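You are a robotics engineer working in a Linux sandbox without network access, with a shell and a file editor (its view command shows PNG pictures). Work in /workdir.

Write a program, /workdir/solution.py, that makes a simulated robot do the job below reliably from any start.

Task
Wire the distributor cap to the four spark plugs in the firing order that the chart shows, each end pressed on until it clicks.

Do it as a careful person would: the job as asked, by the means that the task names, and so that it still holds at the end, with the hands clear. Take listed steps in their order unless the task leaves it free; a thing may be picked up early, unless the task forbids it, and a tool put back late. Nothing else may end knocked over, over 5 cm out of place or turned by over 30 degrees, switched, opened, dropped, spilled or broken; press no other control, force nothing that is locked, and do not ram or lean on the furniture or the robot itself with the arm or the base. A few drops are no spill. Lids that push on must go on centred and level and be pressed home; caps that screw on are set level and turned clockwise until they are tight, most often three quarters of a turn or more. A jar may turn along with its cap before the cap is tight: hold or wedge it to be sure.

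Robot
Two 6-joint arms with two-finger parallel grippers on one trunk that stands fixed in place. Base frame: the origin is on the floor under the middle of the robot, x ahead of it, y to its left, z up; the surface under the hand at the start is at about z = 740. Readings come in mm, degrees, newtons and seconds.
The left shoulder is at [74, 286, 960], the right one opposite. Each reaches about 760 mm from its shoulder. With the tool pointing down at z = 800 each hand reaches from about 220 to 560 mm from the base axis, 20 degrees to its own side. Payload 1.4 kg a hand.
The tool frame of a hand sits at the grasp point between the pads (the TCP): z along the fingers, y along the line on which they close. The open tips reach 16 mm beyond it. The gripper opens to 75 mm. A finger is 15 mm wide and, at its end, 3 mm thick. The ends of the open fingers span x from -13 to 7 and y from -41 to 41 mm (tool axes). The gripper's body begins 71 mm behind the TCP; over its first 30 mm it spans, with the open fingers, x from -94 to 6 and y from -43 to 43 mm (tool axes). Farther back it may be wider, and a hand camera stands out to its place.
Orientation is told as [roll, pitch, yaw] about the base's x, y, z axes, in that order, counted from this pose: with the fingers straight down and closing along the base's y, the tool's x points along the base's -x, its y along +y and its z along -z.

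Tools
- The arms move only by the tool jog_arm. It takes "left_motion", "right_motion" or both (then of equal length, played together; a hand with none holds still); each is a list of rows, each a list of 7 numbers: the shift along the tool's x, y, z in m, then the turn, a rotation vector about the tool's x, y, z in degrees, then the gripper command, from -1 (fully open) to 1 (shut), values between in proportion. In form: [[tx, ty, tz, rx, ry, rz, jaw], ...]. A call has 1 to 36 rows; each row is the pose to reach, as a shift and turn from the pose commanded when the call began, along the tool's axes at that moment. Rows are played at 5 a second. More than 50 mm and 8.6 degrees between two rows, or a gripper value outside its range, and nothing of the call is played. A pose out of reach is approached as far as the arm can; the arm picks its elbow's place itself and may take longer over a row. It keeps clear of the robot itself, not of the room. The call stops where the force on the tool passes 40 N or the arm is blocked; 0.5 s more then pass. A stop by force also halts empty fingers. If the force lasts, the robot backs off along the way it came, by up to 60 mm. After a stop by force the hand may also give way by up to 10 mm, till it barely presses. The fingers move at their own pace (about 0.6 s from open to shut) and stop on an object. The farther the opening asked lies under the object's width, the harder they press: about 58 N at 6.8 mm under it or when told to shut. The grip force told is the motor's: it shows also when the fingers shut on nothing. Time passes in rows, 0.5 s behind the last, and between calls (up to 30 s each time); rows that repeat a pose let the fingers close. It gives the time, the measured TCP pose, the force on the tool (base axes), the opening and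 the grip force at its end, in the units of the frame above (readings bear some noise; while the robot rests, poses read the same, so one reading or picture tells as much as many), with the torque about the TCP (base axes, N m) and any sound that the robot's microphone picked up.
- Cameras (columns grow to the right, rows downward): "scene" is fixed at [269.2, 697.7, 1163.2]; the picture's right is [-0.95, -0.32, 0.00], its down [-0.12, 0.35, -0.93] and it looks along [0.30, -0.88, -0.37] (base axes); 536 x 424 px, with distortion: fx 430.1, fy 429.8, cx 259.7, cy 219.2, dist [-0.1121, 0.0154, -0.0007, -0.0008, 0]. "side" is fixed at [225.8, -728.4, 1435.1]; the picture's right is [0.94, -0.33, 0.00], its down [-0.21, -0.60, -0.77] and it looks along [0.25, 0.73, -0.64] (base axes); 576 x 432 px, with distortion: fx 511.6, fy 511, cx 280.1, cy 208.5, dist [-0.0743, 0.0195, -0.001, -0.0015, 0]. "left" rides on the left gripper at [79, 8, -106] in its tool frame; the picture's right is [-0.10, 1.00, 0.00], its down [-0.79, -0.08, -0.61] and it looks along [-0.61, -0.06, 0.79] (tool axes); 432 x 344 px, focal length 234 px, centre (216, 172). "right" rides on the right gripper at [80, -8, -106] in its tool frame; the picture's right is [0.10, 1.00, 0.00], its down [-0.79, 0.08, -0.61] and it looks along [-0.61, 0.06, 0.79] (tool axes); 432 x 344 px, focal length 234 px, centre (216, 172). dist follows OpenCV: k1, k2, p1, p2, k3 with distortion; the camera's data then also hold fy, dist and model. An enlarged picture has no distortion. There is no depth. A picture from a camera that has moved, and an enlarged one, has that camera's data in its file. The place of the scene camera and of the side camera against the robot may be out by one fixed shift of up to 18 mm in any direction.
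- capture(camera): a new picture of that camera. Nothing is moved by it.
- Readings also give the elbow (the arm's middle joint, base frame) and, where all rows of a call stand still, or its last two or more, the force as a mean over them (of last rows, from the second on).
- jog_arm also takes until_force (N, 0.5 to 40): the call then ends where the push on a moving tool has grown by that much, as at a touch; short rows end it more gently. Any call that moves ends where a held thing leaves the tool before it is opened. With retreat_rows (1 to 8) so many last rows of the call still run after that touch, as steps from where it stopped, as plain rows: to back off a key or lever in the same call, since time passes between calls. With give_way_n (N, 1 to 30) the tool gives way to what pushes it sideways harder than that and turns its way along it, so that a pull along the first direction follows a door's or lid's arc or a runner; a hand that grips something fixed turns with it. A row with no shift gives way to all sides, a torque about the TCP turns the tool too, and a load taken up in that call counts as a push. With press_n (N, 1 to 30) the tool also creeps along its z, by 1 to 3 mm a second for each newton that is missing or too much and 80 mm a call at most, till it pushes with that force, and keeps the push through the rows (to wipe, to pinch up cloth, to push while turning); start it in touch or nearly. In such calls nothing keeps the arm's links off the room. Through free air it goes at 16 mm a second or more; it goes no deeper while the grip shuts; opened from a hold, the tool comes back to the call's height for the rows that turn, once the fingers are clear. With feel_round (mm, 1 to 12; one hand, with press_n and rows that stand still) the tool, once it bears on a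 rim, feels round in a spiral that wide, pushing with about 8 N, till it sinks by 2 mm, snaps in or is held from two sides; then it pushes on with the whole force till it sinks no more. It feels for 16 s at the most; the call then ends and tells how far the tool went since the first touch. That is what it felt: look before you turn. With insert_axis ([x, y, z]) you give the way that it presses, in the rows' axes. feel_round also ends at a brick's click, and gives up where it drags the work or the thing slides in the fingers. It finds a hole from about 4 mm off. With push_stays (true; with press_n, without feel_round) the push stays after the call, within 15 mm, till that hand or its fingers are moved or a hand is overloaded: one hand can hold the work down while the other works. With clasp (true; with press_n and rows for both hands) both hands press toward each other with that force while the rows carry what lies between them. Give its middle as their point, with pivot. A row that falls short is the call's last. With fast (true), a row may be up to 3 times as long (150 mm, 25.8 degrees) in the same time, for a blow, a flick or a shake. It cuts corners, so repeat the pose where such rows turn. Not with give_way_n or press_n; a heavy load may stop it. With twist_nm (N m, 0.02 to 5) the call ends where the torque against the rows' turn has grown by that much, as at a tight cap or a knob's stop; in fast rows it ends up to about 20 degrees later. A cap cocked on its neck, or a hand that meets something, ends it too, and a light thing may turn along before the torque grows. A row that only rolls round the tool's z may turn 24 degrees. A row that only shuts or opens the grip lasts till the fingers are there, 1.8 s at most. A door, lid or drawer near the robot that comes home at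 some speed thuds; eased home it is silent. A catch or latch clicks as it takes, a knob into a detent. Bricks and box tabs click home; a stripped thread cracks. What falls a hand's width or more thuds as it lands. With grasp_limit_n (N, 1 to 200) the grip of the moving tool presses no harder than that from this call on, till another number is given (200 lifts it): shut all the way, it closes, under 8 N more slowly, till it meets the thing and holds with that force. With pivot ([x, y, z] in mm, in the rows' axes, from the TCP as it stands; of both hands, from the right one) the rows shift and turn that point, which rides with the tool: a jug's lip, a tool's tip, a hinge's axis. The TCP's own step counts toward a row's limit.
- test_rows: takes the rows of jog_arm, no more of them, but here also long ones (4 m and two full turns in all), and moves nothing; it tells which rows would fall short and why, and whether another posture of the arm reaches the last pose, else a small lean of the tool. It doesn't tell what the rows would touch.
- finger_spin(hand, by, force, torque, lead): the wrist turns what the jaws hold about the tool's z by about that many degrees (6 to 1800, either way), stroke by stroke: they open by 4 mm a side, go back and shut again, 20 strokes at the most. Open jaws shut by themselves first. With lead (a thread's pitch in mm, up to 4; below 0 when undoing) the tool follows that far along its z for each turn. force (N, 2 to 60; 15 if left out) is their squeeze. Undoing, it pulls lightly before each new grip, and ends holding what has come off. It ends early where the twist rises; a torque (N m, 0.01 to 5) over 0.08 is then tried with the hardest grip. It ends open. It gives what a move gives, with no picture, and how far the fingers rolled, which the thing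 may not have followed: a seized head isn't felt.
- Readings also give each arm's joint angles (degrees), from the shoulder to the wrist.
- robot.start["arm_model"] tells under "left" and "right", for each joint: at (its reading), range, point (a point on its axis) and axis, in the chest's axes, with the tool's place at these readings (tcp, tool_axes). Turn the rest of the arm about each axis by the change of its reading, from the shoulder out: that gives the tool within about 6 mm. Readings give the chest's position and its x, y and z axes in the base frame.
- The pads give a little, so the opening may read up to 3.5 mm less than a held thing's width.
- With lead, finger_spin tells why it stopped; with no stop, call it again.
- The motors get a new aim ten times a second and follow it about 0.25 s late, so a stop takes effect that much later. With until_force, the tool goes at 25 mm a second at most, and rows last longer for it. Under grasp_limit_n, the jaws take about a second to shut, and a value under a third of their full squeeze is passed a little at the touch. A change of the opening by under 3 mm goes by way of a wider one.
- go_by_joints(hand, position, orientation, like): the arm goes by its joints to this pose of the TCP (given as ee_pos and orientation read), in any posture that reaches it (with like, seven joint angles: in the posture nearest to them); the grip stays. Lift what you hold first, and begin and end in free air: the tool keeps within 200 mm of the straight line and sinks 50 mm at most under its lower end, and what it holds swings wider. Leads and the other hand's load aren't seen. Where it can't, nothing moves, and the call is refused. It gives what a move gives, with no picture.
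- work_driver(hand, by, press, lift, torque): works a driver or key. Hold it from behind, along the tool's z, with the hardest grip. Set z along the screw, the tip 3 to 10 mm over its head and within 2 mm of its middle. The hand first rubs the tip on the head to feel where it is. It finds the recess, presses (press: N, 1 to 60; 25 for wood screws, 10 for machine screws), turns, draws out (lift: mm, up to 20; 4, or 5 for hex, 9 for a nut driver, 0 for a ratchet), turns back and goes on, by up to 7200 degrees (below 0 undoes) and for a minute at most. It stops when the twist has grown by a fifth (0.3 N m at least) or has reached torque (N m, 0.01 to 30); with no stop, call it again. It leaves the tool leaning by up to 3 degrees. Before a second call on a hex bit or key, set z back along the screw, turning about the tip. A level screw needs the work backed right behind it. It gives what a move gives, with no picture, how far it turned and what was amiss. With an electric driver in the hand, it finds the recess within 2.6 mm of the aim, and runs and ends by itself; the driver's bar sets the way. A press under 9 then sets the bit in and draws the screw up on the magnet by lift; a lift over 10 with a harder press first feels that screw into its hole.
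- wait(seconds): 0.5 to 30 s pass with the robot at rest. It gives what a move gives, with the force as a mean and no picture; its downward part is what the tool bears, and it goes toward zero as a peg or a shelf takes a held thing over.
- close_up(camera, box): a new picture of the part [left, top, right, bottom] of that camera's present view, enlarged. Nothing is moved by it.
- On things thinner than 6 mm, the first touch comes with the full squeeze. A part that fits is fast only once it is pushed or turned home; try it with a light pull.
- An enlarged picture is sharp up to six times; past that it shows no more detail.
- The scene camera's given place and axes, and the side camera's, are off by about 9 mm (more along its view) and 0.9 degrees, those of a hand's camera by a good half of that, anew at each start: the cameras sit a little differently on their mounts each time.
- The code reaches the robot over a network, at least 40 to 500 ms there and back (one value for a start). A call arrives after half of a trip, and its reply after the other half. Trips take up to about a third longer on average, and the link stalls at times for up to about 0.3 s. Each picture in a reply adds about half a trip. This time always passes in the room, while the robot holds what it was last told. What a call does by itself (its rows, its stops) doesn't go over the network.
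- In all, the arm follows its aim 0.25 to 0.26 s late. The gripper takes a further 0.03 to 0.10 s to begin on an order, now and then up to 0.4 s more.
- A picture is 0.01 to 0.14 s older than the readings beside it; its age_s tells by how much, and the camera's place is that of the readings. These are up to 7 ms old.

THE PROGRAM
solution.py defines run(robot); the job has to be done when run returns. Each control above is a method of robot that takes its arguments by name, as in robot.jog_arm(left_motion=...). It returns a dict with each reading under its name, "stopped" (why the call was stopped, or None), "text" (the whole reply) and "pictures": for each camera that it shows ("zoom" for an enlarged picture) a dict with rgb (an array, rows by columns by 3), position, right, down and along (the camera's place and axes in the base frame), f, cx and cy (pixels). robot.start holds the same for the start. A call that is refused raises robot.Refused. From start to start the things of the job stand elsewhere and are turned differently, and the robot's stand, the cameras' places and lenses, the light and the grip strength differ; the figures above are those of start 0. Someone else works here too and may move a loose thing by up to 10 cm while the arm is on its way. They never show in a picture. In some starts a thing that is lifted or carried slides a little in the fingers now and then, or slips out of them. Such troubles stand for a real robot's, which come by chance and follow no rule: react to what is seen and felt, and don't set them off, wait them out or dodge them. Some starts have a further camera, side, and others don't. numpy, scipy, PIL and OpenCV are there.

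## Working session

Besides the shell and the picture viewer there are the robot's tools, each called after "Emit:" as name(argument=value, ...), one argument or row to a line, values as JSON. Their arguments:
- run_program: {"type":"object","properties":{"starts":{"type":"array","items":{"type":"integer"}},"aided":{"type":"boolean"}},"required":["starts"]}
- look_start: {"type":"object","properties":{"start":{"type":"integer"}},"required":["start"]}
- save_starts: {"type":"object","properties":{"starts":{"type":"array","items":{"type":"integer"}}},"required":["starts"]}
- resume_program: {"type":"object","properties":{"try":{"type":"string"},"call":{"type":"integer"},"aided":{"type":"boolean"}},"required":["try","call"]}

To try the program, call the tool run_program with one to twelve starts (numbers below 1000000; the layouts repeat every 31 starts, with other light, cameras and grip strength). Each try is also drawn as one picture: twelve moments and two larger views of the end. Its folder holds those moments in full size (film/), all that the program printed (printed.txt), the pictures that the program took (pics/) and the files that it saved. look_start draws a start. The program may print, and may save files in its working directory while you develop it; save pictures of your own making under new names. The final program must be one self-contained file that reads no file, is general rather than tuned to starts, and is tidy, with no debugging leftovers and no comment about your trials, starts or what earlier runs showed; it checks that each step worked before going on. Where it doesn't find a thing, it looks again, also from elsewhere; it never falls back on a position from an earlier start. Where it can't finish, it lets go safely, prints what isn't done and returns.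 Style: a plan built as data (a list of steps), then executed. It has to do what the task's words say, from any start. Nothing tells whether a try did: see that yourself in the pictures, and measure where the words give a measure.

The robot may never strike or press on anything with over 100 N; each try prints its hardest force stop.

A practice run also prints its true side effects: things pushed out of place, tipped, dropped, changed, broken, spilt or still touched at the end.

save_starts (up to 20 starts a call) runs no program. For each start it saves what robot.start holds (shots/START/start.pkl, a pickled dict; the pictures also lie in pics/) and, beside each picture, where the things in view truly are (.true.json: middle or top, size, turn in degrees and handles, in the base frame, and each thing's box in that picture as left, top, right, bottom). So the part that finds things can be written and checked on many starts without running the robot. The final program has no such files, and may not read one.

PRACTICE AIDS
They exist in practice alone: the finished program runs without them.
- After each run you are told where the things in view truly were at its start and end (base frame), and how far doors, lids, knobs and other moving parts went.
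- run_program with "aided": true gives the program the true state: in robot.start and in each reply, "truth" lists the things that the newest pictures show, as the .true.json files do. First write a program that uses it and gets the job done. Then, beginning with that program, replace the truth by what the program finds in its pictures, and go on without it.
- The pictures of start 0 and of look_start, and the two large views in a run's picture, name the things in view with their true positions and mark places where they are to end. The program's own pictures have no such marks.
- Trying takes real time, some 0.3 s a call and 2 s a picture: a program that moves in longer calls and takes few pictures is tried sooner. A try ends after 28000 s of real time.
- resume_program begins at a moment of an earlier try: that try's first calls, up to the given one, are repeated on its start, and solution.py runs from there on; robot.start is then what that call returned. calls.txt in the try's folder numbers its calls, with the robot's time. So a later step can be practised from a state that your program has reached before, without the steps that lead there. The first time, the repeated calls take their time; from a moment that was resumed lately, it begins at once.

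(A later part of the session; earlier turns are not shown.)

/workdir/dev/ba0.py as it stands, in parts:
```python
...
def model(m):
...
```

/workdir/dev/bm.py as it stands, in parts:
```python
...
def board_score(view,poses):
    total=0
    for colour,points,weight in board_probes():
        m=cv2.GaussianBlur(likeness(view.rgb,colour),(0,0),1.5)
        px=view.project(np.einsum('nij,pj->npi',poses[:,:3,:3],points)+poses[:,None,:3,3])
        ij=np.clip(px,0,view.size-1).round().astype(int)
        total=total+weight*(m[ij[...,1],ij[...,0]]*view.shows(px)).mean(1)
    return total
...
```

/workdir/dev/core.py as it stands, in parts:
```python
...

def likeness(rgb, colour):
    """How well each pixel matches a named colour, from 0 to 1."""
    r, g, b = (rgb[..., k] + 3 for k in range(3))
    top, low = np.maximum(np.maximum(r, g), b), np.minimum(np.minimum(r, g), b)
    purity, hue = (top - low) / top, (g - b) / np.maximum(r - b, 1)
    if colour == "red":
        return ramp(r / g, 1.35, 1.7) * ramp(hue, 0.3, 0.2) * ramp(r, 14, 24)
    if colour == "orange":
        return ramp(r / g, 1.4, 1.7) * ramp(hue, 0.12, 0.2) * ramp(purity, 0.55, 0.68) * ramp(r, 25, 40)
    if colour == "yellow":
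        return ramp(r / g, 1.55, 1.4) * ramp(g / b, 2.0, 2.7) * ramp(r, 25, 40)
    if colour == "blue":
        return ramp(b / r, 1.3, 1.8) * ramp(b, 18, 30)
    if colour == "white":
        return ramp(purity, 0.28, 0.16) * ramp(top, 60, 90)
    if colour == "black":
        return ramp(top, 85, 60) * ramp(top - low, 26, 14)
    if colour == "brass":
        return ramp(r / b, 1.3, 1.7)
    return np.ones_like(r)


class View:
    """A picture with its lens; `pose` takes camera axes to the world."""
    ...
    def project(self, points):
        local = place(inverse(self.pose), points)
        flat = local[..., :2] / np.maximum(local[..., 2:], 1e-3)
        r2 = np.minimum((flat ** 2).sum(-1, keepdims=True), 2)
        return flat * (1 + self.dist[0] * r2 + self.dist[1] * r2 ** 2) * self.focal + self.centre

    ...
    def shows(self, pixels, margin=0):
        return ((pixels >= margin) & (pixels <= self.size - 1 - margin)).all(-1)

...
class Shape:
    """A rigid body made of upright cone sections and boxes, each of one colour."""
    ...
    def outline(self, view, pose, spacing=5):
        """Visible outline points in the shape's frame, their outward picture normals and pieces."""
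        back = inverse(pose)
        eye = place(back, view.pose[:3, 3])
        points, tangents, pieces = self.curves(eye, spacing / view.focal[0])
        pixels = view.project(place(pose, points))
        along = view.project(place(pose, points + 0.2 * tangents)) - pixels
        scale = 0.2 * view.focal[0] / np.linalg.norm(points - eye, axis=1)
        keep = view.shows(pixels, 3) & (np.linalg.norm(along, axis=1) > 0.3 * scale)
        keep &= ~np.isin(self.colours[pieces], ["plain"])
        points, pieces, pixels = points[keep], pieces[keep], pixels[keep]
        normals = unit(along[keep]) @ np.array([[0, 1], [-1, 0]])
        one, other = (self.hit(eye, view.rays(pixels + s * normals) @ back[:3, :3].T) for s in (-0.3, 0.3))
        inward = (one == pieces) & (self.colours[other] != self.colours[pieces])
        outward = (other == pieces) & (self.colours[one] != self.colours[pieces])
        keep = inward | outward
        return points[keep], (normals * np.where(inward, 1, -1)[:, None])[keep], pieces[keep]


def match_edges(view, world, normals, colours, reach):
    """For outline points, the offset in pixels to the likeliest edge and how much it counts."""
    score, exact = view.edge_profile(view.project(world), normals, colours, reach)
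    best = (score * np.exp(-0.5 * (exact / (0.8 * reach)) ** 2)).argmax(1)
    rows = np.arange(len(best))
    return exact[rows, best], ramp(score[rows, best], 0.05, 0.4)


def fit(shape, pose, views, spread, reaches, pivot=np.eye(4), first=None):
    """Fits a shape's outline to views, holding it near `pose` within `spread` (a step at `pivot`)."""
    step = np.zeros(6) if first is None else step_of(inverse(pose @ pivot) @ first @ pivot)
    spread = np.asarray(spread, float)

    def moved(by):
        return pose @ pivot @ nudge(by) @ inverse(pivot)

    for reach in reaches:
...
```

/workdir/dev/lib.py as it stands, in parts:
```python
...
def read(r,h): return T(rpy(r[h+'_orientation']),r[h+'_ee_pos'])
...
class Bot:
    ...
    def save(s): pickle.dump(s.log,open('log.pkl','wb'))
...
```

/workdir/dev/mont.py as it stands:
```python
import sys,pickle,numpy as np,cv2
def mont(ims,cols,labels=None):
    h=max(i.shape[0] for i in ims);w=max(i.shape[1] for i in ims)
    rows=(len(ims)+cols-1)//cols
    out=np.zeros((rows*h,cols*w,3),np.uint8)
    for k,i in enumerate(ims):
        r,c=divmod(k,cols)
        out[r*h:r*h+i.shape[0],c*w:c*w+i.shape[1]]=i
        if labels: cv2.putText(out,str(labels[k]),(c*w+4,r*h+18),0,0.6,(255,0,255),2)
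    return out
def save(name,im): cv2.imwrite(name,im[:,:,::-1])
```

```bash
cd /workdir; mkdir -p dev/src; cat > dev/src/a_head.py <<'E'
"""Wires a distributor cap to four spark plugs."""
import cv2
import numpy as np
from scipy.spatial.transform import Rotation

X_AXIS, Y_AXIS, UP = np.eye(3)
HANDS = ("left", "right")
OTHER = {"left": "right", "right": "left"}
SIDE = {"left": 1, "right": -1}
TABLE = 740.0


class Trouble(Exception):
    """A step did not work."""


# ---------------------------------------------------------------- geometry

def unit(v):
    v = np.asarray(v, float)
    return v / np.maximum(np.linalg.norm(v, axis=-1, keepdims=True), 1e-9)


def turn(degrees):
    """Rotation matrix of a rotation vector given in degrees."""
    return cv2.Rodrigues(np.radians(np.asarray(degrees, float)))[0]


def turn_of(rotation):
    return np.degrees(Rotation.from_matrix(rotation).as_rotvec())


def angle_between(a, b):
    return np.degrees(np.arccos(np.clip((unit(a) * unit(b)).sum(-1), -1, 1)))


def swing(a, b):
    """The shortest rotation that takes direction a to direction b."""
    return turn(unit(np.cross(a, b)) * angle_between(a, b))


def frame(rotation=np.eye(3), origin=(0, 0, 0)):
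    pose = np.eye(4)
    pose[:3, :3], pose[:3, 3] = rotation, origin
    return pose


def shift(by):
    return frame(origin=by)


def inverse(pose):
    return frame(pose[:3, :3].T, -pose[:3, :3].T @ pose[:3, 3])


def place(pose, points):
    return np.asarray(points, float) @ pose[:3, :3].T + pose[:3, 3]


def nudge(step):
    """Pose of a step: three shifts in mm, then a rotation vector in degrees."""
    return frame(turn(step[3:]), step[:3])


def step_of(pose):
    return np.r_[pose[:3, 3], turn_of(pose[:3, :3])]


def squared_up(columns):
    u, _, v = np.linalg.svd(np.array(columns, float).T)
    return u @ v


def tool_pose(position, pitch=0, yaw=0, roll=0):
    """Tool pose in the robot's own terms; a negative pitch points the fingers ahead."""
    return frame(turn(yaw * UP) @ turn(pitch * Y_AXIS) @ turn(roll * X_AXIS) @ np.diag([-1.0, 1, -1]), position)


def ramp(x, low, high):
    return np.clip((x - low) / (high - low), 0, 1)


def scatter_of(*sigmas):
    return np.diag(np.square(np.array(sigmas, float)))
E
python3 - <<'E'
s=open('/workdir/dev/core.py').read()
i=s.index('def likeness')
s='# ---------------------------------------------------------------- pictures and shapes\n\n'+s[i:]
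j=s.index('def fit(')
s=s[:j]+'''def fit(shape, moved, views, scatter, reaches, step=np.zeros(6)):
    """Fits a shape's outline to views. `moved(step)` is its pose, `scatter` the prior covariance of the step.

    Returns the step, its covariance and the share of the outline that lies on edges.
    """
    prior = np.linalg.inv(scatter)
    for reach in reaches:
        terms = []
        for view in views:
            points, normals, colours = shape.outline(view, moved(step))
            if len(points):
                world = place(moved(step), points)
                offset, weight = match_edges(view, world, normals, colours, reach)
                terms.append((view, points, normals, (view.project(world) * normals).sum(1) + offset, weight))
        if not terms:
            return step, scatter, 0.0
        found = np.concatenate([t[4] for t in terms])

        def misses(by):
            at = moved(by)
            return np.concatenate([(v.project(place(at, p)) * n).sum(1) - goal for v, p, n, goal, _ in terms])

        for width in (0.5, 0.35, 0.25, 0.2):
            miss = misses(step)
            slopes = np.array([(misses(step + 0.01 * e) - miss) / 0.01 for e in np.eye(6)]).T
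            noise = max(0.6, width * reach)
            weight = found / (1 + (miss / noise) ** 2) ** 2 / (2 * noise) ** 2
            certainty = slopes.T @ (slopes * weight[:, None]) + prior
            step = step - np.linalg.solve(certainty, slopes.T @ (weight * miss) + prior @ step)
    return step, np.linalg.inv(certainty), (found * (np.abs(misses(step)) < 1.2)).mean()


def search(shape, moved, views, scatter, blurs):
    """Rough placing of a shape: random steps, narrowed to those whose outline parts the colours best."""
    chance = np.random.default_rng(0)
    mean, spread, prior = np.zeros(6), 1.7 * scatter, np.linalg.inv(scatter)
    maps = [{c: likeness(view.rgb, c) for c in set(shape.colours) - {"plain", "metal", "none"}} for view in views]
    for blur in blurs:
        trials = chance.multivariate_normal(mean, spread, 800)
        score, count = np.zeros(len(trials)), 1
        for view, likes in zip(views, maps):
            points, normals, colours = shape.outline(view, moved(mean), 7)
            pixels = view.project(place(moved(mean), points))
            slopes = np.array([view.project(place(moved(mean + 0.1 * e), points)) - pixels for e in np.eye(6)]) / 0.1
            at = pixels + np.tensordot(trials - mean, slopes, 1)
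            for colour, like in likes.items():
                own = colours == colour
                if own.any():
                    soft = cv2.GaussianBlur(like, (0, 0), 0.6 * blur)
                    inner, outer = (cv2.remap(soft, (at[:, own] + s * normals[own]).astype(np.float32), None,
                                              cv2.INTER_LINEAR, borderMode=cv2.BORDER_REPLICATE) for s in (-blur, blur))
                    score, count = score + (inner - outer).sum(1), count + own.sum()
        best = trials[np.argsort(0.002 * (trials @ prior * trials).sum(1) - score / count)[:40]]
        mean, spread = best.mean(0), 1.5 * np.cov(best.T) + 0.0004 * scatter
    return mean


def stepping(pose, pivot):
    """The poses that `pose` takes when steps are made in the axes of `pivot`."""
    rest = inverse(pivot) @ pose
    return lambda step: pivot @ nudge(step) @ rest
'''
s=s.replace('''outward picture normals and pieces."""''','''outward picture normals and colours."""''').replace("[:, None])[keep], pieces[keep]","[:, None])[keep], self.colours[pieces[keep]]")
s=s.replace('''    if colour == "brass":''','''    if colour == "grey":
        return ramp(top, 130, 95) * ramp(purity, 0.4, 0.25)
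    if colour == "brass":''')
open('/workdir/dev/src/b_vision.py','w').write(s)
E
cat > dev/src/c_models.py <<'E'
class Fingers:
    """The outline of the open fingers as their own hand's camera sees it."""

    colours = np.array(["grey"])
    line = np.array([[-43.5, 37.5, -43.6], [-26.0, 37.5, -16.3], [-11.4, 37.5, 5.6], [2.6, 37.5, 16.0],
                     [6.0, 40.2, 16.0], [9.0, 40.1, 5.0], [6.6, 44.1, -8.0], [9.4, 45.7, -22.0],
                     [8.5, 52.8, -36.0], [8.6, 58.5, -50.0]])

    def outline(self, view, pose, spacing=3):
        points, normals = [], []
        for side in (1, -1):
            line = self.line * [1, side, 1]
            pixels = view.project(place(pose, line))
            for a, b, u, v in zip(line, line[1:], pixels, pixels[1:]):
                count = max(1, int(np.linalg.norm(v - u) / spacing))
                points.append(a + (np.arange(count)[:, None] + 0.5) / count * (b - a))
                normals.append(np.tile(side * unit(v - u) @ np.array([[0, -1], [1, 0]]), (count, 1)))
        points = np.concatenate(points)
        return points, np.concatenate(normals), np.repeat(self.colours, len(points))


# The board's frame: origin on the table under the cap's middle, x away from the plugs, y to the left.
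TOWERS = {1: (-23.0, -23.0), 3: (-23.0, 23.0), 4: (23.0, 23.0), 2: (23.0, -23.0)}
PLUGS = {1: (-135.2, 78.0), 2: (-135.2, 26.0), 3: (-135.2, -26.0), 4: (-135.2, -78.0)}
TOWER_TOP, PLUG_TOP = 130.6, 80.0
BOARD_PARTS = (
    [("red", (0, 0), [(74.7, 42.65), (82, 42.65), (85, 40.2), (104, 39.4), (107.5, 36.1), (108.1, 35)]),
     ("white", TOWERS[1], [(110.3, 9.28), (118.1, 9.28)]),
     ("plain", (0, 0), [(34, 13), (50, 13), (60, 40), (74.7, 40)]),
     ("plain", (0, 0), [(108, 7), (118, 7)]),
     ("black", (81, -75), [(6, 25.3), (60.5, 25.3)])]
    + [("red", at, [(106.1, 8.15), (TOWER_TOP, 7.2)]) for at in TOWERS.values()]
    + [part for at in PLUGS.values() for part in (
        ("plain", at, [(24.2, 9.5), (39.6, 9)]),
        ("white", at, [(39.6, 5.76), (70, 4.96), (71.8, 4.4)]),
        ("metal", at, [(71.8, 2.55), (PLUG_TOP, 2.55)]))])
BOARD_BOXES = [("blue", (-174.8, -124.6, 0), (115, 124.6, 6)), ("plain", (-170, -106, 6), (-120, 106, 24.2)),
               ("plain", (-26, -26, 6), (26, 26, 34)), ("white", (-170.9, -103.7, 24.2), (-150.1, 103.7, 24.3))]
BOARD = Shape(BOARD_PARTS, BOARD_BOXES)

# A lead end's frame: origin at its open tip, z toward the cable.
END_PARTS = {
    "orange": [("orange", [(0, 8.8), (31.4, 8.8), (46, 4.75)]), ("plain", [(46, 3.5), (56, 3.5)])],
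    "black": [("brass", [(0, 2.4), (2, 3.75), (12.75, 3.75)]), ("black", [(12.75, 8.5), (34.3, 8.5), (47, 4.85)]),
              ("plain", [(47, 3.5), (57, 3.5)])]}
ENDS = {kind: Shape([(colour, (0, 0), profile) for colour, profile in parts]) for kind, parts in END_PARTS.items()}


def board_score(view, poses):
    """How well a view shows the board's colours at each of several poses."""
    x, y = np.meshgrid(np.arange(-110, 110, 20), np.arange(-110, 111, 20))
    ring = np.array([[-186, -137, 0], [127, -137, 0], [127, 137, 0], [-186, 137, 0], [-186, -137, 0]])
    probes = [("blue", np.c_[x.ravel(), y.ravel(), np.full(x.size, 6)], 1.0),
              ("blue", np.concatenate([np.linspace(a, b, 14) for a, b in zip(ring, ring[1:])]), -1.0),
              ("white", np.linspace((-158, -95, 23), (-158, 95, 23), 12), 0.4),
              ("red", np.array([(a, b, z) for a in (-22, 0, 22) for b in (-22, 0, 22) for z in (92, 102)]), 0.5)]
    total = 0
    for colour, points, weight in probes:
        like = cv2.GaussianBlur(likeness(view.rgb, colour), (0, 0), 1.5)
        pixels = view.project(np.einsum("nij,pj->npi", poses[:, :3, :3], points) + poses[:, None, :3, 3])
        column, row = np.moveaxis(np.clip(pixels, 0, view.size - 1).round().astype(int), -1, 0)
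        total = total + weight * (like[row, column] * view.shows(pixels)).mean(1)
    return total


def find_board(views):
    """The board's rough x, y and yaw on the table, and how well the views bear it out."""
    best = np.array([500.0, -80, 0])
    for spans, gaps in (((200, 260, 32), (20, 20, 8)), ((20, 20, 8), (5, 5, 2))):
        grid = best + np.stack(np.meshgrid(*[np.arange(-s, s + 1, g) for s, g in zip(spans, gaps)]), -1).reshape(-1, 3)
        poses = np.array([frame(turn(yaw * UP), (x, y, TABLE)) for x, y, yaw in grid])
        scores = sum(board_score(view, poses) for view in views) / len(views)
        best = grid[scores.argmax()]
    return best, scores.max()
E
cat > dev/src/d_robot.py <<'E'
# ---------------------------------------------------------------- the robot

JOINTS = [0, 1, 3, 4, 5, 6]
OPENING = 75.0


class Chain:
    """The joints of one arm."""

    def __init__(self, model, chest):
        self.home = np.array(model["at"])[JOINTS]
        self.limits = np.array(model["range"])[JOINTS]
        self.points = np.array(model["point"])[JOINTS] + chest
        self.axes = unit(np.array(model["axis"])[JOINTS])
        self.tool = frame(squared_up(model["tool_axes"]), np.add(model["tcp"], chest))

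    def forward(self, angles):
        """The tool's pose, and a point and the direction of each joint's axis."""
        pose, points, axes = np.eye(4), [], []
        for point, axis, change in zip(self.points, self.axes, angles - self.home):
            points.append(place(pose, point))
            axes.append(pose[:3, :3] @ axis)
            rotation = turn(axis * change)
            pose = pose @ frame(rotation, point - rotation @ point)
        return pose @ self.tool, np.array(points), np.array(axes)

    def loads(self, angles):
        """The torque of the arm's weight on each joint, in N m."""
        tool, points, axes = self.forward(angles)
        masses = [(points[2], 1.2, 2), ((points[2] + points[3]) / 2, 0.5, 3), (points[3], 0.4, 3),
                  (points[4], 0.4, 4), (place(tool, (-40, 0, -110)), 0.9, 6)]
        return sum(0.00981 * mass * (axes * np.cross(UP, centre - points)).sum(1) * (np.arange(6) < carriers)
                   for centre, mass, carriers in masses)

    def solve(self, goal, angles):
        """Joint angles near the given ones that reach `goal`, or None; the joints' limits are not heeded."""
        for _ in range(30):
            tool, points, axes = self.forward(angles)
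            miss = np.r_[goal[:3, 3] - tool[:3, 3], 3.5 * turn_of(goal[:3, :3] @ tool[:3, :3].T)]
            if np.linalg.norm(miss) < 0.02:
                return angles
            slopes = np.c_[np.radians(np.cross(axes, tool[:3, 3] - points)), 3.5 * axes].T
            change = np.linalg.solve(slopes.T @ slopes + 0.01 * np.eye(6), slopes.T @ miss)
            angles = angles + change * min(1, 20 / np.abs(change).max())
        return None

    def room(self, angles):
        """Degrees left to the nearest joint limit."""
        return min((angles - self.limits[:, 0]).min(), (self.limits[:, 1] - angles).min())


class Rig:
    """Moves the arms and takes pictures, and learns from those how the arms differ from their readings.

    `state` holds the board's x, y, z and yaw, then for each arm the errors of its joints' readings,
    the joints' give under load and the step from the told to the true place of its camera.
    """

    ARM_DOUBT = [2.6] * 6 + [0.01, 0.2, 0.2, 0.5, 0.5, 0.5] + [4.5, 3, 5, 0.6, 0.6, 0.6]
    PLAY = scatter_of(1.3, 1.3, 1.3, 0.4, 0.4, 0.4)

    def __init__(self, robot):
        self.robot, self.reading = robot, robot.start
        chest = np.array(robot.start["chest position"])
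        self.chains = {h: Chain(robot.start["arm_model"][h], chest) for h in HANDS}
        self.mounts = {h: inverse(self.told(h)) @ View(robot.start["pictures"][h]).pose for h in HANDS}
        self.openings = dict.fromkeys(HANDS, OPENING)
        self.own = {"left": slice(4, 22), "right": slice(22, 40)}
        self.state = np.zeros(40)
        self.doubt = scatter_of(15, 15, 1.5, 2, *self.ARM_DOUBT * 2)
        for hand in HANDS:
            self.state[self.own[hand]][9:12] = 0.4

    def call(self, name, **arguments):
        reply = getattr(self.robot, name)(**arguments)
        if "left_ee_pos" in reply:
            self.reading = reply
        return reply

    def told(self, hand):
        roll, pitch, yaw = self.reading[hand + "_orientation"]
        return tool_pose(self.reading[hand + "_ee_pos"], pitch, yaw, roll)

    def angles(self, hand):
        return np.array(self.reading[hand + "_joint angles"])[JOINTS]

    def width(self, hand):
        return self.reading[hand + "_width"]

    def board(self, state=None):
        x, y, z, yaw = (self.state if state is None else state)[:4]
        return frame(turn(yaw * UP), (x, y, z))

    def mount(self, hand, state=None):
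        return self.mounts[hand] @ nudge((self.state if state is None else state)[self.own[hand]][12:])

    def bend(self, hand, angles, state=None):
        """By how much the true joint angles exceed those read."""
        own = (self.state if state is None else state)[self.own[hand]]
        return own[:6] + own[6:12] * self.chains[hand].loads(angles)

    def tool(self, hand, state=None):
        """Where the tool truly is, as far as known."""
        chain, angles = self.chains[hand], self.angles(hand)
        true = chain.forward(angles + self.bend(hand, angles, state))[0]
        return true @ inverse(chain.forward(angles)[0]) @ self.told(hand)

    def posture(self, hand, goal, near=None):
        """The joint readings at which the tool is truly at `goal`, or None."""
        angles = self.chains[hand].solve(goal, self.chains[hand].home if near is None else near)
        return None if angles is None else angles - self.bend(hand, angles)

    def reaches(self, hand, goal, margin=2):
        angles = self.posture(hand, goal)
        return angles is not None and self.chains[hand].room(angles) > margin

    def way_to(self, hand, goal):
        """The step, in the tool's axes, that takes it truly to `goal`."""
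        chain, now = self.chains[hand], self.angles(hand)
        angles = self.posture(hand, goal, now)
        if angles is None:
            return step_of(inverse(self.tool(hand)) @ goal)
        error = inverse(chain.forward(now)[0]) @ self.told(hand)
        return step_of(inverse(self.told(hand)) @ chain.forward(angles)[0] @ error)

    def jog(self, steps, pace=36.0, rest=1, **options):
        """Plays one straight step for each hand, at `pace` mm a row, and `rest` still rows behind it."""
        count = max(max(np.linalg.norm(s[:3]) / pace, np.linalg.norm(s[3:]) / (0.2 * pace)) for s in steps.values())
        count = int(np.clip(np.ceil(count), 1, 36 - rest))
        shares = np.minimum(np.arange(1, count + rest + 1) / count, 1)
        motions = {}
        for hand, step in steps.items():
            jaw = 1 - 2 * self.openings[hand] / OPENING
            motions[hand + "_motion"] = [[*(share * step * ([0.001] * 3 + [1] * 3)).tolist(), jaw] for share in shares]
        return self.call("jog_arm", **motions, **options)

    def move(self, goals, within=None, **options):
        """Moves the tools straight to true poses; with `within` (mm), corrects until they are that near."""
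        steps = {hand: self.way_to(hand, goal) for hand, goal in goals.items()}
        for _ in range(4):
            reply = self.jog(steps, **options)
            if reply["stopped"]:
                raise Trouble("the arm was stopped: " + reply["stopped"])
            steps = {hand: self.way_to(hand, goal) for hand, goal in goals.items()}
            if within is None or all(np.linalg.norm(step) < within for step in steps.values()):
                break
        return reply

    def set_jaws(self, hand, opening, **options):
        self.openings[hand] = opening
        return self.jog({hand: np.zeros(6)}, **options)

    def look(self, hand):
        picture = self.call("capture", camera=hand)["pictures"][hand]
        return View(picture, self.tool(hand) @ self.mount(hand))

    def zoom(self, hand, view, point, times):
        half = view.size / (2 * times)
        centre = np.clip(view.project(point), half, view.size - half)
        box = np.r_[centre - half, centre + half].round().astype(int).tolist()
        return View(self.call("close_up", camera=hand, box=box)["pictures"]["zoom"], view.pose)

    def sight(self, hand, views, shape, pose_at, play, enough):
        """Finds a known shape in a hand's views and learns from it; returns its pose in the camera's axes."""
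        def seen_at(state):
            return inverse(self.tool(hand, state) @ self.mount(hand, state)) @ pose_at(state)

        expected = seen_at(self.state)
        slopes = np.zeros((6, len(self.state)))
        for k in np.r_[:4, self.own[hand]]:
            slopes[:, k] = step_of(seen_at(self.state + 0.01 * np.eye(len(self.state))[k]) @ inverse(expected)) / 0.01
        scatter = slopes @ self.doubt @ slopes.T + play
        moved = stepping(views[0].pose @ expected, views[0].pose)
        blur = np.clip(np.sqrt(np.diag(scatter)[3:].max()) * 5, 5, 20)
        step = search(shape, moved, views[:1], scatter, np.r_[np.geomspace(blur, 2, int(4 + blur / 3)), 2])
        step, left, support = fit(shape, moved, views[:1], scatter, (4, 3, 2), step)
        if len(views) > 1:
            step, left, support = fit(shape, moved, views, scatter, (6, 4, 3, 2, 2), step)
        self.last = dict(support=support, step=step, scatter=scatter, left=left, pose=moved(step), odds=step @ np.linalg.solve(scatter, step))
        if support < enough or step @ np.linalg.solve(scatter, step) > 40:
            return None
        gain = self.doubt @ slopes.T @ np.linalg.inv(scatter)
        self.state = self.state + gain @ step
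        self.doubt = self.doubt - gain @ (scatter - left) @ gain.T
        return nudge(step) @ expected

    def sight_fingers(self, hand, view):
        play = scatter_of(0.3, 0.3, 0.3, 0.1, 0.1, 0.1)
        return self.sight(hand, [view], Fingers(), lambda state: self.tool(hand, state), play, 0.6) is not None

    def sight_board(self, hand, views, shape=BOARD, enough=0.5):
        """Looks for the board; where it is found, the views get their poses from it."""
        seen = self.sight(hand, views, shape, self.board, self.PLAY, enough)
        for view in views if seen is not None else ():
            view.pose = self.board() @ inverse(seen)
        return seen is not None
E
cat > dev/build.py <<'E'
import glob
s='\n\n'.join(open(f).read().rstrip('\n')+'\n' for f in sorted(glob.glob('/workdir/dev/src/*.py')))
open('/workdir/dev/sol.py','w').write(s)
E
python3 dev/build.py
cat > dev/dbg.py <<'E'
import sys,pickle,time;sys.path.insert(0,'/workdir/dev')
from sol import *
import sol
from mont import mont,save
np.set_printoptions(suppress=True,precision=1,linewidth=200)
class Tap:
    """records every call"""
    def __init__(s,robot):
        s._r=robot;s.start=robot.start;s.Refused=robot.Refused;s.log=[('start',{},robot.start)]
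    def __getattr__(s,name):
        f=getattr(s._r,name)
        def g(**kw):
            r=f(**kw);s.log.append((name,kw,r));return r
        return g
    def dump(s): pickle.dump(s.log,open('log.pkl','wb'))
_f=None
def note(*a):
    global _f
    if _f is None:_f=open('notes.txt','w')
    print(*a,file=_f,flush=True)
def image(view,sc=2): return cv2.resize(np.clip(view.rgb,0,255).astype(np.uint8),None,fx=sc,fy=sc,interpolation=cv2.INTER_CUBIC)
def overlay(im,view,shape,pose,sc=2,reach=3):
    p,n,k=shape.outline(view,pose)
    if len(p):
        w=place(pose,p);o,wt=match_edges(view,w,n,k,reach)
        for u,a,b in zip(view.project(w),o,wt):
            cv2.circle(im,tuple(int(round(x*4)) for x in (u+.5)*sc-.5),4,(0,255,0) if b>.5 and abs(a)<1.2 else (255,0,255),-1,shift=2)
    return im
def draw(view,shape,pose,sc=2): return overlay(image(view,sc),view,shape,pose,sc)
E
cat > dev/t9.py <<'E'
# replay the calibration views of runs/007 through the online filter
import sys,glob;sys.path.insert(0,'/workdir/dev')
from dbg import *
for run in sorted(glob.glob('/workdir/runs/007*')):
    L=pickle.load(open(run+'/log.pkl','rb'))
    class R: start=L[0][2]
    rig=Rig(R);P=R.start['pictures'];t0=time.time()
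    b,sc=find_board([View(P[c]) for c in('scene',)]);rig.state[:4]=[b[0],b[1],TABLE,b[2]]
    print(run[-10:],b,round(sc,2))
    for h in HANDS:
        ok=rig.sight_fingers(h,View(P[h],rig.tool(h)@rig.mount(h)));print(' f',ok,round(rig.last['support'],2),rig.last['step'])
    out=[]
    for i,(n,kw,r) in enumerate(L):
        if n=='capture':
            h=kw['camera'];rig.reading=r;V=[View(r['pictures'][h],rig.tool(h)@rig.mount(h))]
            if L[i+1][0]=='close_up':V.append(View(L[i+1][2]['pictures']['zoom'],V[0].pose))
            ok=rig.sight_board(h,V);l=rig.last
            out.append(f"{h[0]}{'+' if ok else '-'}{l['support']:.2f}/{l['odds']:.0f}/{np.linalg.norm(l['step'][:3]):.0f}mm{np.linalg.norm(l['step'][3:]):.1f}")
    print(' '.join(out));print(rig.state[:4],rig.state[4:22],rig.state[22:],time.time()-t0)
E
export OMP_NUM_THREADS=1; python3 dev/t9.py
```

```text
07_start20 [490. -55.   6.] 1.09
 f True 0.94 [ 5.1 -5.4  0.7  0.1  0.2 -0.3]
 f True 0.9 [-2.8 -4.5  1.6  0.6 -0.1  0.4]
r+0.75/3/20mm4.9 r+0.80/2/5mm0.6 r+0.51/1/1mm0.3 r+0.77/1/1mm0.2 r+0.70/7/6mm0.3 r-0.17/2/1mm0.5 r+0.77/2/3mm0.7 r+0.63/3/3mm0.6 r+0.68/5/3mm0.5 r+0.61/2/2mm0.5 r+0.72/0/1mm0.2 r+0.60/3/2mm0.3 r+0.71/3/3mm0.3 r+0.65/1/1mm0.3 r+0.72/1/1mm0.2 l+0.77/11/31mm5.5 l+0.71/2/3mm0.5 l+0.80/1/1mm0.1 l+0.75/1/1mm0.5 l-0.30/2/1mm0.5 l+0.66/4/5mm0.9 l+0.79/3/1mm0.7 l+0.76/2/2mm0.3 l+0.75/3/2mm0.6 l+0.66/2/1mm0.5 l-0.39/8/4mm0.8 l-0.41/3/2mm0.3 l-0.37/4/3mm0.5 l+0.66/0/0mm0.2
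[490.4 -73.1 742.1  -1.6] [ 2.2 -0.2 -0.3  0.4  3.8  2.4  0.   0.1  0.   0.6  0.4  0.4 -4.6  5.  -0.4 -0.2 -0.4  0.3] [-1.7  0.3  0.8  3.3 -0.5  2.9 -0.  -0.   0.   0.3  0.3  0.4  2.1  4.1 -0.9 -0.6  0.4 -0.5] 6.452311992645264
07_start21 [ 500. -180.   -2.] 1.22
 f True 0.93 [-3.7  1.8  2.  -0.3 -0.3 -0.8]
 f True 0.88 [-0.1 -1.3 10.3  0.4 -0.3 -0.2]
r+0.51/1/9mm2.6 r-0.49/2/4mm0.7 r+0.66/4/7mm0.8 r+0.81/6/5mm0.5 r-0.41/2/5mm0.1 r-0.09/6/4mm0.9 r+0.73/10/5mm4.5 r+0.67/4/3mm0.6 r+0.70/4/3mm0.6 r+0.66/1/1mm0.3 r+0.73/1/1mm0.3 r+0.56/1/1mm0.5 r+0.75/1/2mm0.3 r+0.64/2/1mm0.4 r+0.75/0/0mm0.2 l+0.64/4/19mm1.9 l+0.56/1/5mm0.7 l+0.56/3/3mm0.6 l+0.59/1/1mm0.2 l-0.21/11/4mm1.1 l+0.55/2/1mm0.5 l-0.40/2/2mm0.4 l-0.46/5/4mm0.4 l-0.38/3/4mm0.3 l+0.51/0/0mm0.1
[ 508.3 -157.   739.6    1.2] [-1.1  0.8 -0.8  0.8  0.7 -0.5  0.   0.   0.   0.5  0.3  0.4  3.9 -2.1 -1.7  0.1  0.2  0.8] [  0.5  -0.9   0.7  -3.2  -2.2  -3.7   0.    0.1  -0.    0.3   0.2   0.4   0.2   1.4 -10.3  -0.4   0.2   0.1] 5.7456512451171875
007_start4 [590. -45.  -8.] 1.37
 f True 0.92 [-2.  -4.1 -7.1  0.3  0.1  0. ]
 f True 0.97 [-0.7  5.9 -0.2 -0.   0.2  0.2]
r+0.82/12/58mm7.9 r+0.81/11/16mm0.2 r+0.71/3/3mm0.4 r+0.80/1/2mm0.4 r+0.73/3/4mm0.3 r-0.30/1/1mm0.2 r+0.76/3/4mm0.8 r+0.77/5/4mm0.3 r+0.76/3/3mm0.4 r+0.72/2/2mm0.2 r+0.75/1/1mm0.2 r-0.42/4/2mm0.6 r+0.67/3/3mm0.1 r+0.56/1/1mm0.3 r+0.78/0/1mm0.2 l+0.71/7/17mm4.0 l+0.80/1/2mm0.5 l+0.55/1/1mm0.4 l-0.19/1/1mm0.3 l+0.72/3/2mm1.0 l+0.64/3/2mm0.6 l+0.80/4/3mm0.4 l+0.68/5/3mm0.6 l+0.68/4/2mm0.6 l-0.43/10/4mm0.8 l-0.50/6/4mm0.5 l-0.40/4/3mm0.5 l+0.71/1/1mm0.3
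[546.4 -60.4 741.9   0.5] [-1.2  0.2 -0.4  2.4  0.7  4.3 -0.   0.   0.   0.8  0.3  0.4  3.3  4.1  7.5 -0.2 -0.6  0. ] [ 0.   0.9 -1.2  1.8 -1.  -0.8 -0.  -0.   0.1  0.3  0.2  0.4  0.4 -6.5  0.9 -0.2 -0.2 -0.3] 6.180394649505615
007_start9 [455. -80.   2.] 1.1
 f True 0.91 [-0.7 -1.4 -3.9  0.2  0.4  0.3]
 f True 0.89 [-0.8  2.7  5.  -0.6  0.2  0.8]
r-0.49/2/16mm3.1 r+0.83/3/18mm3.4 r+0.75/1/1mm0.3 r+0.79/1/1mm0.5 r+0.73/1/3mm0.2 r-0.32/0/1mm0.3 r+0.80/0/2mm0.4 r+0.71/2/2mm0.6 r+0.77/4/3mm0.3 r+0.71/1/1mm0.4 r+0.78/1/1mm0.3 r+0.67/1/1mm0.4 r+0.70/2/2mm0.3 r+0.64/1/1mm0.3 r+0.75/0/0mm0.2 l+0.75/6/16mm8.0 l+0.72/2/4mm0.4 l+0.53/1/1mm0.4 l+0.77/1/2mm0.1 l+0.77/5/4mm0.5 l-0.21/4/2mm0.6 l+0.68/8/2mm1.5 l+0.73/8/3mm1.1 l+0.67/3/2mm0.5 l+0.70/4/1mm0.9 l+0.59/3/2mm0.6 l-0.34/5/3mm0.6 l-0.48/4/3mm0.3 l-0.47/5/3mm0.4 l+0.60/0/1mm0.2
[453.  -57.6 741.1   2. ] [-2.8  0.3 -0.   3.1 -2.1  6.2  0.   0.   0.1  0.4  0.5  0.4  2.4  1.   4.5 -0.3 -1.  -0.2] [ 1.9 -1.6  1.1 -2.9  1.9  1.4  0.   0.1 -0.1  0.7  0.3  0.4 -0.3 -2.6 -4.5  0.6  0.1 -0.9] 6.97387433052063
```

```bash
cd /workdir; cat > dev/ex.py <<'E'
from dbg import *
def truth_end(t):
    a=np.radians(t['yaw']+90);d=np.array([np.cos(a),np.sin(a),0])
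    return frame(swing(UP,d),np.array(t['centre'])-23.5*d)
def tr(r,near=None):
    o=[]
    for t in r.get('truth',[]):
        if 'end' in t['name'] and t['centre'][2]>765:o.append((t['name'][:3],t['centre'],t['yaw'],t['tilt']))
    return o
def setup(robot):
    rig=Rig(robot);P=robot.start['pictures']
    b,sc=find_board([View(P[c]) for c in('scene','side') if c in P]);rig.state[:4]=[b[0],b[1],TABLE,b[2]]
    for h in HANDS: rig.sight_fingers(h,View(P[h],rig.tool(h)@rig.mount(h)))
    return rig
def lookboard(rig,h,tag=''):
    v=rig.look(h);ok=rig.sight_board(h,[v]);l=rig.last
    note('board',tag,h,ok,round(l['support'],2),round(l['odds']),l['step']);return v
def calib(rig):
    rig.move({h:tool_pose((290,SIDE[h]*300,1010)) for h in HANDS})
    for h in ('right','left'):
        s=SIDE[h];c=rig.board()[:3,3]
        for p,pi,ya in (((-210,s*130,230),-10,-s*15),((-170,s*110,190),-5,-s*45),((-170,s*70,200),-45,-s*35)):
            G=tool_pose(c+p,pi,ya)
            if not rig.reaches(h,G):note('skip',h,p);continue
            rig.move({h:G});lookboard(rig,h)
        rig.move({h:tool_pose((290,s*300,1010))})
    note(rig.state[:4],rig.state[4:22],rig.state[22:])
def locate(kind,views,guess,sig,blurs=(10,7,5,4,3,2,2)):
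    moved=stepping(guess,guess@shift((0,0,23)));S=scatter_of(*sig)
    st=search(ENDS[kind],moved,views[:1],S,blurs)
    st,left,su=fit(ENDS[kind],moved,views[:1],S,(4,3,2),st)
    if len(views)>1:st,left,su=fit(ENDS[kind],moved,views,S,(8,6,4,3,2,2),st)
    note('locate',kind,round(su,2),st,np.sqrt(np.diag(left)))
    return moved(st),su
def state(rig,h,r,tag=''):
    note(tag,h,'t',r.get('time'),'F',r.get(h+'_force'),r.get(h+'_mean force'),'w',r.get(h+'_width'),r.get(h+'_gripper_force'),'stop',r.get('stopped'),'tool',rig.tool(h)[:3,3],[(k,v) for k,v in r.items() if not k.startswith(('left_','right_','chest')) and k not in('text','time','pictures','truth','stopped')])
def pick(rig,h,kind,E,pitch):
    c=place(E,(0,0,23.5));yaw=np.degrees(np.arctan2(E[1,2],E[0,2]))
    rig.openings[h]=50
    rig.move({h:tool_pose(c+[0,0,130],10,yaw)})
    G=tool_pose([c[0],c[1],rig.state[2]+14],pitch,yaw)
    rig.move({h:shift((0,0,35))@G},within=2)
    v=rig.look(h);z=rig.zoom(h,v,c,2.5)
    E,su=locate(kind,[v,z],E,(6,6,6,4,4,.01))
    save(f'pick_{h}.png',mont([draw(x,ENDS[kind],E) for x in (v,z)],2))
    c=place(E,(0,0,23.5));yaw=np.degrees(np.arctan2(E[1,2],E[0,2]));note('end',c,yaw)
    G=tool_pose(c+[0,0,5.5],pitch,yaw)
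    rig.move({h:shift((0,0,10))@G},within=1.5)
    state(rig,h,rig.move({h:G},pace=8),'down');note(step_of(inverse(G)@rig.tool(h)))
    state(rig,h,rig.set_jaws(h,0),'shut')
    held=inverse(rig.tool(h))@E
    state(rig,h,rig.move({h:shift((0,0,200))@G},pace=20),'up')
    return held
E
cat > solution.py <<'E'
import sys; sys.path.insert(0,'/workdir/dev')
from ex import *
def run(robot):
    robot=Tap(robot)
    try: main(robot)
    finally: robot.dump()
def main(robot):
    rig=setup(robot);calib(rig);h='left'
    T=[t for t in robot.start['truth'] if t['name'].startswith('black')]
    E=truth_end(max(T,key=lambda t:t['centre'][1]))
    held=pick(rig,h,'black',E,28)
    note('held',held[:3,3],held[:3,2])
    rig.move({'right':tool_pose((380,-110,1000),-65,55)})
    for pitch,yaw in ((28,0),(0,0),(-25,0),(-25,-60),(-45,-60),(-62,-60),(-62,0)):
        G=tool_pose((400,150,1080),pitch,yaw)
        if not rig.reaches(h,G): G=tool_pose((360,170,1010),pitch,yaw);note('lower',rig.reaches(h,G))
        try: rig.move({h:G},pace=25)
        except Trouble as e: note(e)
        note('pose',pitch,yaw,rig.tool(h)[:3,3],'axis',(rig.tool(h)@held)[:3,2].round(2).tolist())
        for k in range(4):
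            r=rig.call('capture',camera='right');note(r.get('time'),tr(r))
        rig.call('wait',seconds=2)
        r=rig.call('capture',camera='scene');note(r.get('time'),tr(r))
    rig.call('capture',camera='left')
E
```

```text
(no output)
```

Emit:
run_program(
  starts=[0],
  aided=true,
)

```text
start 0: the program ran to its end; ended at 75 s after 78 calls; force stops 0; side effects: ig lead a is still touched; picture: runs/008_start0/film.png
truly, at the start (base frame, mm): ignition lead middle [409.0, 230.0, 745.0]; black lead end middle [307.0, 215.0, 748.0], turned -68.0 degrees; orange lead end middle [325.0, 170.0, 749.0], turned -68.0 degrees; ignition lead middle [391.0, 90.0, 745.0]; black lead end middle [289.0, 99.0, 748.0], turned -83.0 degrees; orange lead end middle [295.0, 51.0, 749.0], turned -83.0 degrees; ignition lead middle [431.0, -266.0, 745.0]; black lead end middle [348.0, -205.0, 748.0], turned -113.0 degrees; orange lead end middle [330.0, -249.0, 749.0], turned -113.0 degrees; ignition lead middle [594.0, -353.0, 745.0]; black lead end middle [491.0, -350.0, 748.0], turned -78.0 degrees; orange lead end middle [502.0, -397.0, 749.0], turned -78.0 degrees
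truly, at the end (base frame, mm): ignition lead middle [409.0, 107.0, 1163.0]; black lead end middle [405.0, 147.0, 1078.0], turned -94.0 degrees; orange lead end middle [407.0, 107.0, 1053.0], turned -94.0 degrees; ignition lead middle [391.0, 90.0, 745.0]; black lead end middle [289.0, 99.0, 748.0], turned -83.0 degrees; orange lead end middle [295.0, 51.0, 749.0], turned -83.0 degrees; ignition lead middle [431.0, -266.0, 745.0]; black lead end middle [348.0, -205.0, 748.0], turned -113.0 degrees; orange lead end middle [330.0, -249.0, 749.0], turned -113.0 degrees; ignition lead middle [594.0, -353.0, 745.0]; black lead end middle [491.0, -350.0, 748.0], turned -78.0 degrees; orange lead end middle [502.0, -397.0, 749.0], turned -78.0 degrees
```

```bash
cd /workdir; cat runs/008_start0/notes.txt; cat runs/008_start0/printed.txt | tail
```

```text
board  right True 0.81 1 [ 4.   1.3 -6.3  1.1  2.4 -0.8]
board  right True 0.7 1 [-2.4 -1.5  0.8 -0.5  0.1  0.1]
board  right True 0.8 2 [-0.1  0.   0.3 -0.1 -0.7 -1.2]
board  left False 0.47 0 [ 1.6  0.7 -2.1 -0.4 -1.3  0.8]
board  left True 0.66 1 [-5.9  5.7  0.2 -0.5  0.2  2.2]
board  left True 0.77 2 [-1.8  0.7 -1.2 -0.1  0.3 -0.5]
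[553.8 -61.2 740.3   0.7] [-1.6  0.6  0.4  0.2 -1.6 -0.4 -0.  -0.   0.   0.3  0.4  0.4 -0.5 -2.1 -3.6 -0.1 -0.2  0.1] [ 0.4  0.3  0.2 -1.3  1.6  3.7  0.  -0.  -0.   0.4  0.4  0.4  0.6  4.1 -3.5 -0.5  0.2  0.1]
locate black 0.89 [ 2.4  6.  -3.2 -0.8 -0.2  0. ] [0.7 0.3 0.1 0.4 1.  0. ]
end [302.3 218.1 743.5] 22.790821999492294
down left t 31.2 F [-0.8, 0.9, 3.2] None w 49.9 0.2 stop None tool [304.2 218.2 753.2] [("left joints allow a turn about the tool's z of", [150.0, -90.0])]
[ 0.4 -0.6 -4.5  0.2 -0.3  0.1]
shut left t 32.6 F [0.6, -0.6, 2.0] [0.6, -0.05, 1.34] w 15.6 57.7 stop None tool [304.2 219.  753.2] [("left joints allow a turn about the tool's z of", [150.0, -90.0])]
up left t 35.4 F [-1.9, -0.5, -2.6] None w 15.6 58.0 stop None tool [301.1 219.4 941. ] [("left joints allow a turn about the tool's z of", [30.0, -80.0])]
held [18.2 -0.1 20.4] [-0.9  0.  -0.5]
lower False
pose 28 0 [301.1 219.3 941.3] axis [0.92, 0.39, -0.01]
None [('bla', [301.0, 215.0, 937.0], -68.0, 91), ('ora', [373.0, 186.0, 770.0], -26.0, 36)]
None [('bla', [301.0, 215.0, 937.0], -68.0, 91), ('ora', [373.0, 186.0, 770.0], -26.0, 36)]
None [('bla', [301.0, 215.0, 937.0], -68.0, 91), ('ora', [374.0, 186.0, 770.0], -26.0, 36)]
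None [('bla', [301.0, 215.0, 937.0], -68.0, 91), ('ora', [374.0, 186.0, 770.0], -26.0, 36)]
None [('bla', [301.0, 215.0, 937.0], -68.0, 91), ('ora', [374.0, 186.0, 770.0], -25.0, 36)]
lower False
pose 0 0 [ 358.9  170.4 1010. ] axis [0.89, 0.01, 0.45]
None [('bla', [360.0, 168.0, 1005.0], -91.0, 64), ('ora', [424.0, 128.0, 890.0], -66.0, 28)]
None [('bla', [360.0, 168.0, 1005.0], -91.0, 64), ('ora', [426.0, 127.0, 890.0], -66.0, 28)]
None [('bla', [360.0, 168.0, 1005.0], -91.0, 64), ('ora', [427.0, 124.0, 891.0], -65.0, 27)]
None [('bla', [360.0, 168.0, 1005.0], -91.0, 64), ('ora', [426.0, 121.0, 891.0], -65.0, 28)]
None [('bla', [360.0, 168.0, 1005.0], -91.0, 64), ('ora', [424.0, 123.0, 892.0], -65.0, 28)]
pose -25 0 [ 399.4  151.4 1080.7] axis [0.61, -0.01, 0.79]
None [('bla', [402.0, 148.0, 1076.0], -93.0, 38), ('ora', [454.0, 109.0, 1012.0], -80.0, 21)]
None [('bla', [402.0, 148.0, 1076.0], -93.0, 38), ('ora', [457.0, 109.0, 1010.0], -79.0, 20)]
None [('bla', [402.0, 148.0, 1076.0], -93.0, 38), ('ora', [459.0, 107.0, 1009.0], -78.0, 19)]
None [('bla', [402.0, 148.0, 1076.0], -93.0, 38), ('ora', [457.0, 104.0, 1009.0], -78.0, 20)]
None [('bla', [402.0, 148.0, 1076.0], -94.0, 38), ('ora', [455.0, 106.0, 1011.0], -79.0, 20)]
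pose -25 -60 [ 400.8  148.4 1083. ] axis [0.29, -0.52, 0.8]
None [('bla', [400.0, 140.0, 1079.0], -152.0, 37), ('ora', [391.0, 73.0, 1014.0], -138.0, 20)]
None [('bla', [400.0, 140.0, 1079.0], -152.0, 37), ('ora', [391.0, 73.0, 1014.0], -138.0, 20)]
None [('bla', [400.0, 140.0, 1079.0], -152.0, 37), ('ora', [391.0, 73.0, 1014.0], -138.0, 20)]
None [('bla', [400.0, 140.0, 1079.0], -152.0, 37), ('ora', [391.0, 73.0, 1014.0], -138.0, 20)]
None [('bla', [400.0, 140.0, 1079.0], -152.0, 37), ('ora', [391.0, 73.0, 1014.0], -138.0, 20)]
pose -45 -60 [ 400.3  150.2 1078.2] axis [0.16, -0.26, 0.95]
None [('bla', [401.0, 140.0, 1076.0], -153.0, 18), ('ora', [383.0, 93.0, 1040.0], -147.0, 14)]
None [('bla', [401.0, 140.0, 1076.0], -153.0, 18), ('ora', [382.0, 92.0, 1041.0], -146.0, 14)]
None [('bla', [401.0, 140.0, 1076.0], -153.0, 18), ('ora', [382.0, 92.0, 1041.0], -147.0, 14)]
None [('bla', [401.0, 140.0, 1076.0], -153.0, 18), ('ora', [382.0, 92.0, 1041.0], -147.0, 14)]
None [('bla', [401.0, 140.0, 1076.0], -153.0, 18), ('ora', [382.0, 92.0, 1041.0], -147.0, 14)]
pose -62 -60 [ 400.5  150.5 1079.9] axis [0.01, -0.01, 1.0]
None [('bla', [402.0, 139.0, 1080.0], -153.0, 1), ('ora', [369.0, 115.0, 1055.0], -153.0, 12)]
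None [('bla', [402.0, 139.0, 1080.0], -153.0, 1), ('ora', [370.0, 116.0, 1055.0], -153.0, 12)]
None [('bla', [402.0, 139.0, 1080.0], -153.0, 1), ('ora', [369.0, 116.0, 1055.0], -153.0, 12)]
None [('bla', [402.0, 139.0, 1080.0], -153.0, 1), ('ora', [369.0, 116.0, 1055.0], -153.0, 12)]
None [('bla', [402.0, 139.0, 1080.0], -153.0, 1), ('ora', [369.0, 116.0, 1055.0], -153.0, 12)]
pose -62 0 [ 397.9  150.1 1079.5] axis [0.01, 0.0, 1.0]
None [('bla', [405.0, 147.0, 1078.0], -94.0, 1), ('ora', [407.0, 107.0, 1053.0], -94.0, 12)]
None [('bla', [405.0, 147.0, 1078.0], -94.0, 1), ('ora', [405.0, 107.0, 1053.0], -94.0, 12)]
None [('bla', [405.0, 147.0, 1078.0], -94.0, 1), ('ora', [405.0, 107.0, 1053.0], -94.0, 12)]
None [('bla', [405.0, 147.0, 1078.0], -94.0, 1), ('ora', [409.0, 107.0, 1053.0], -94.0, 12)]
None [('bla', [405.0, 147.0, 1078.0], -94.0, 1), ('ora', [407.0, 107.0, 1053.0], -94.0, 12)]
```

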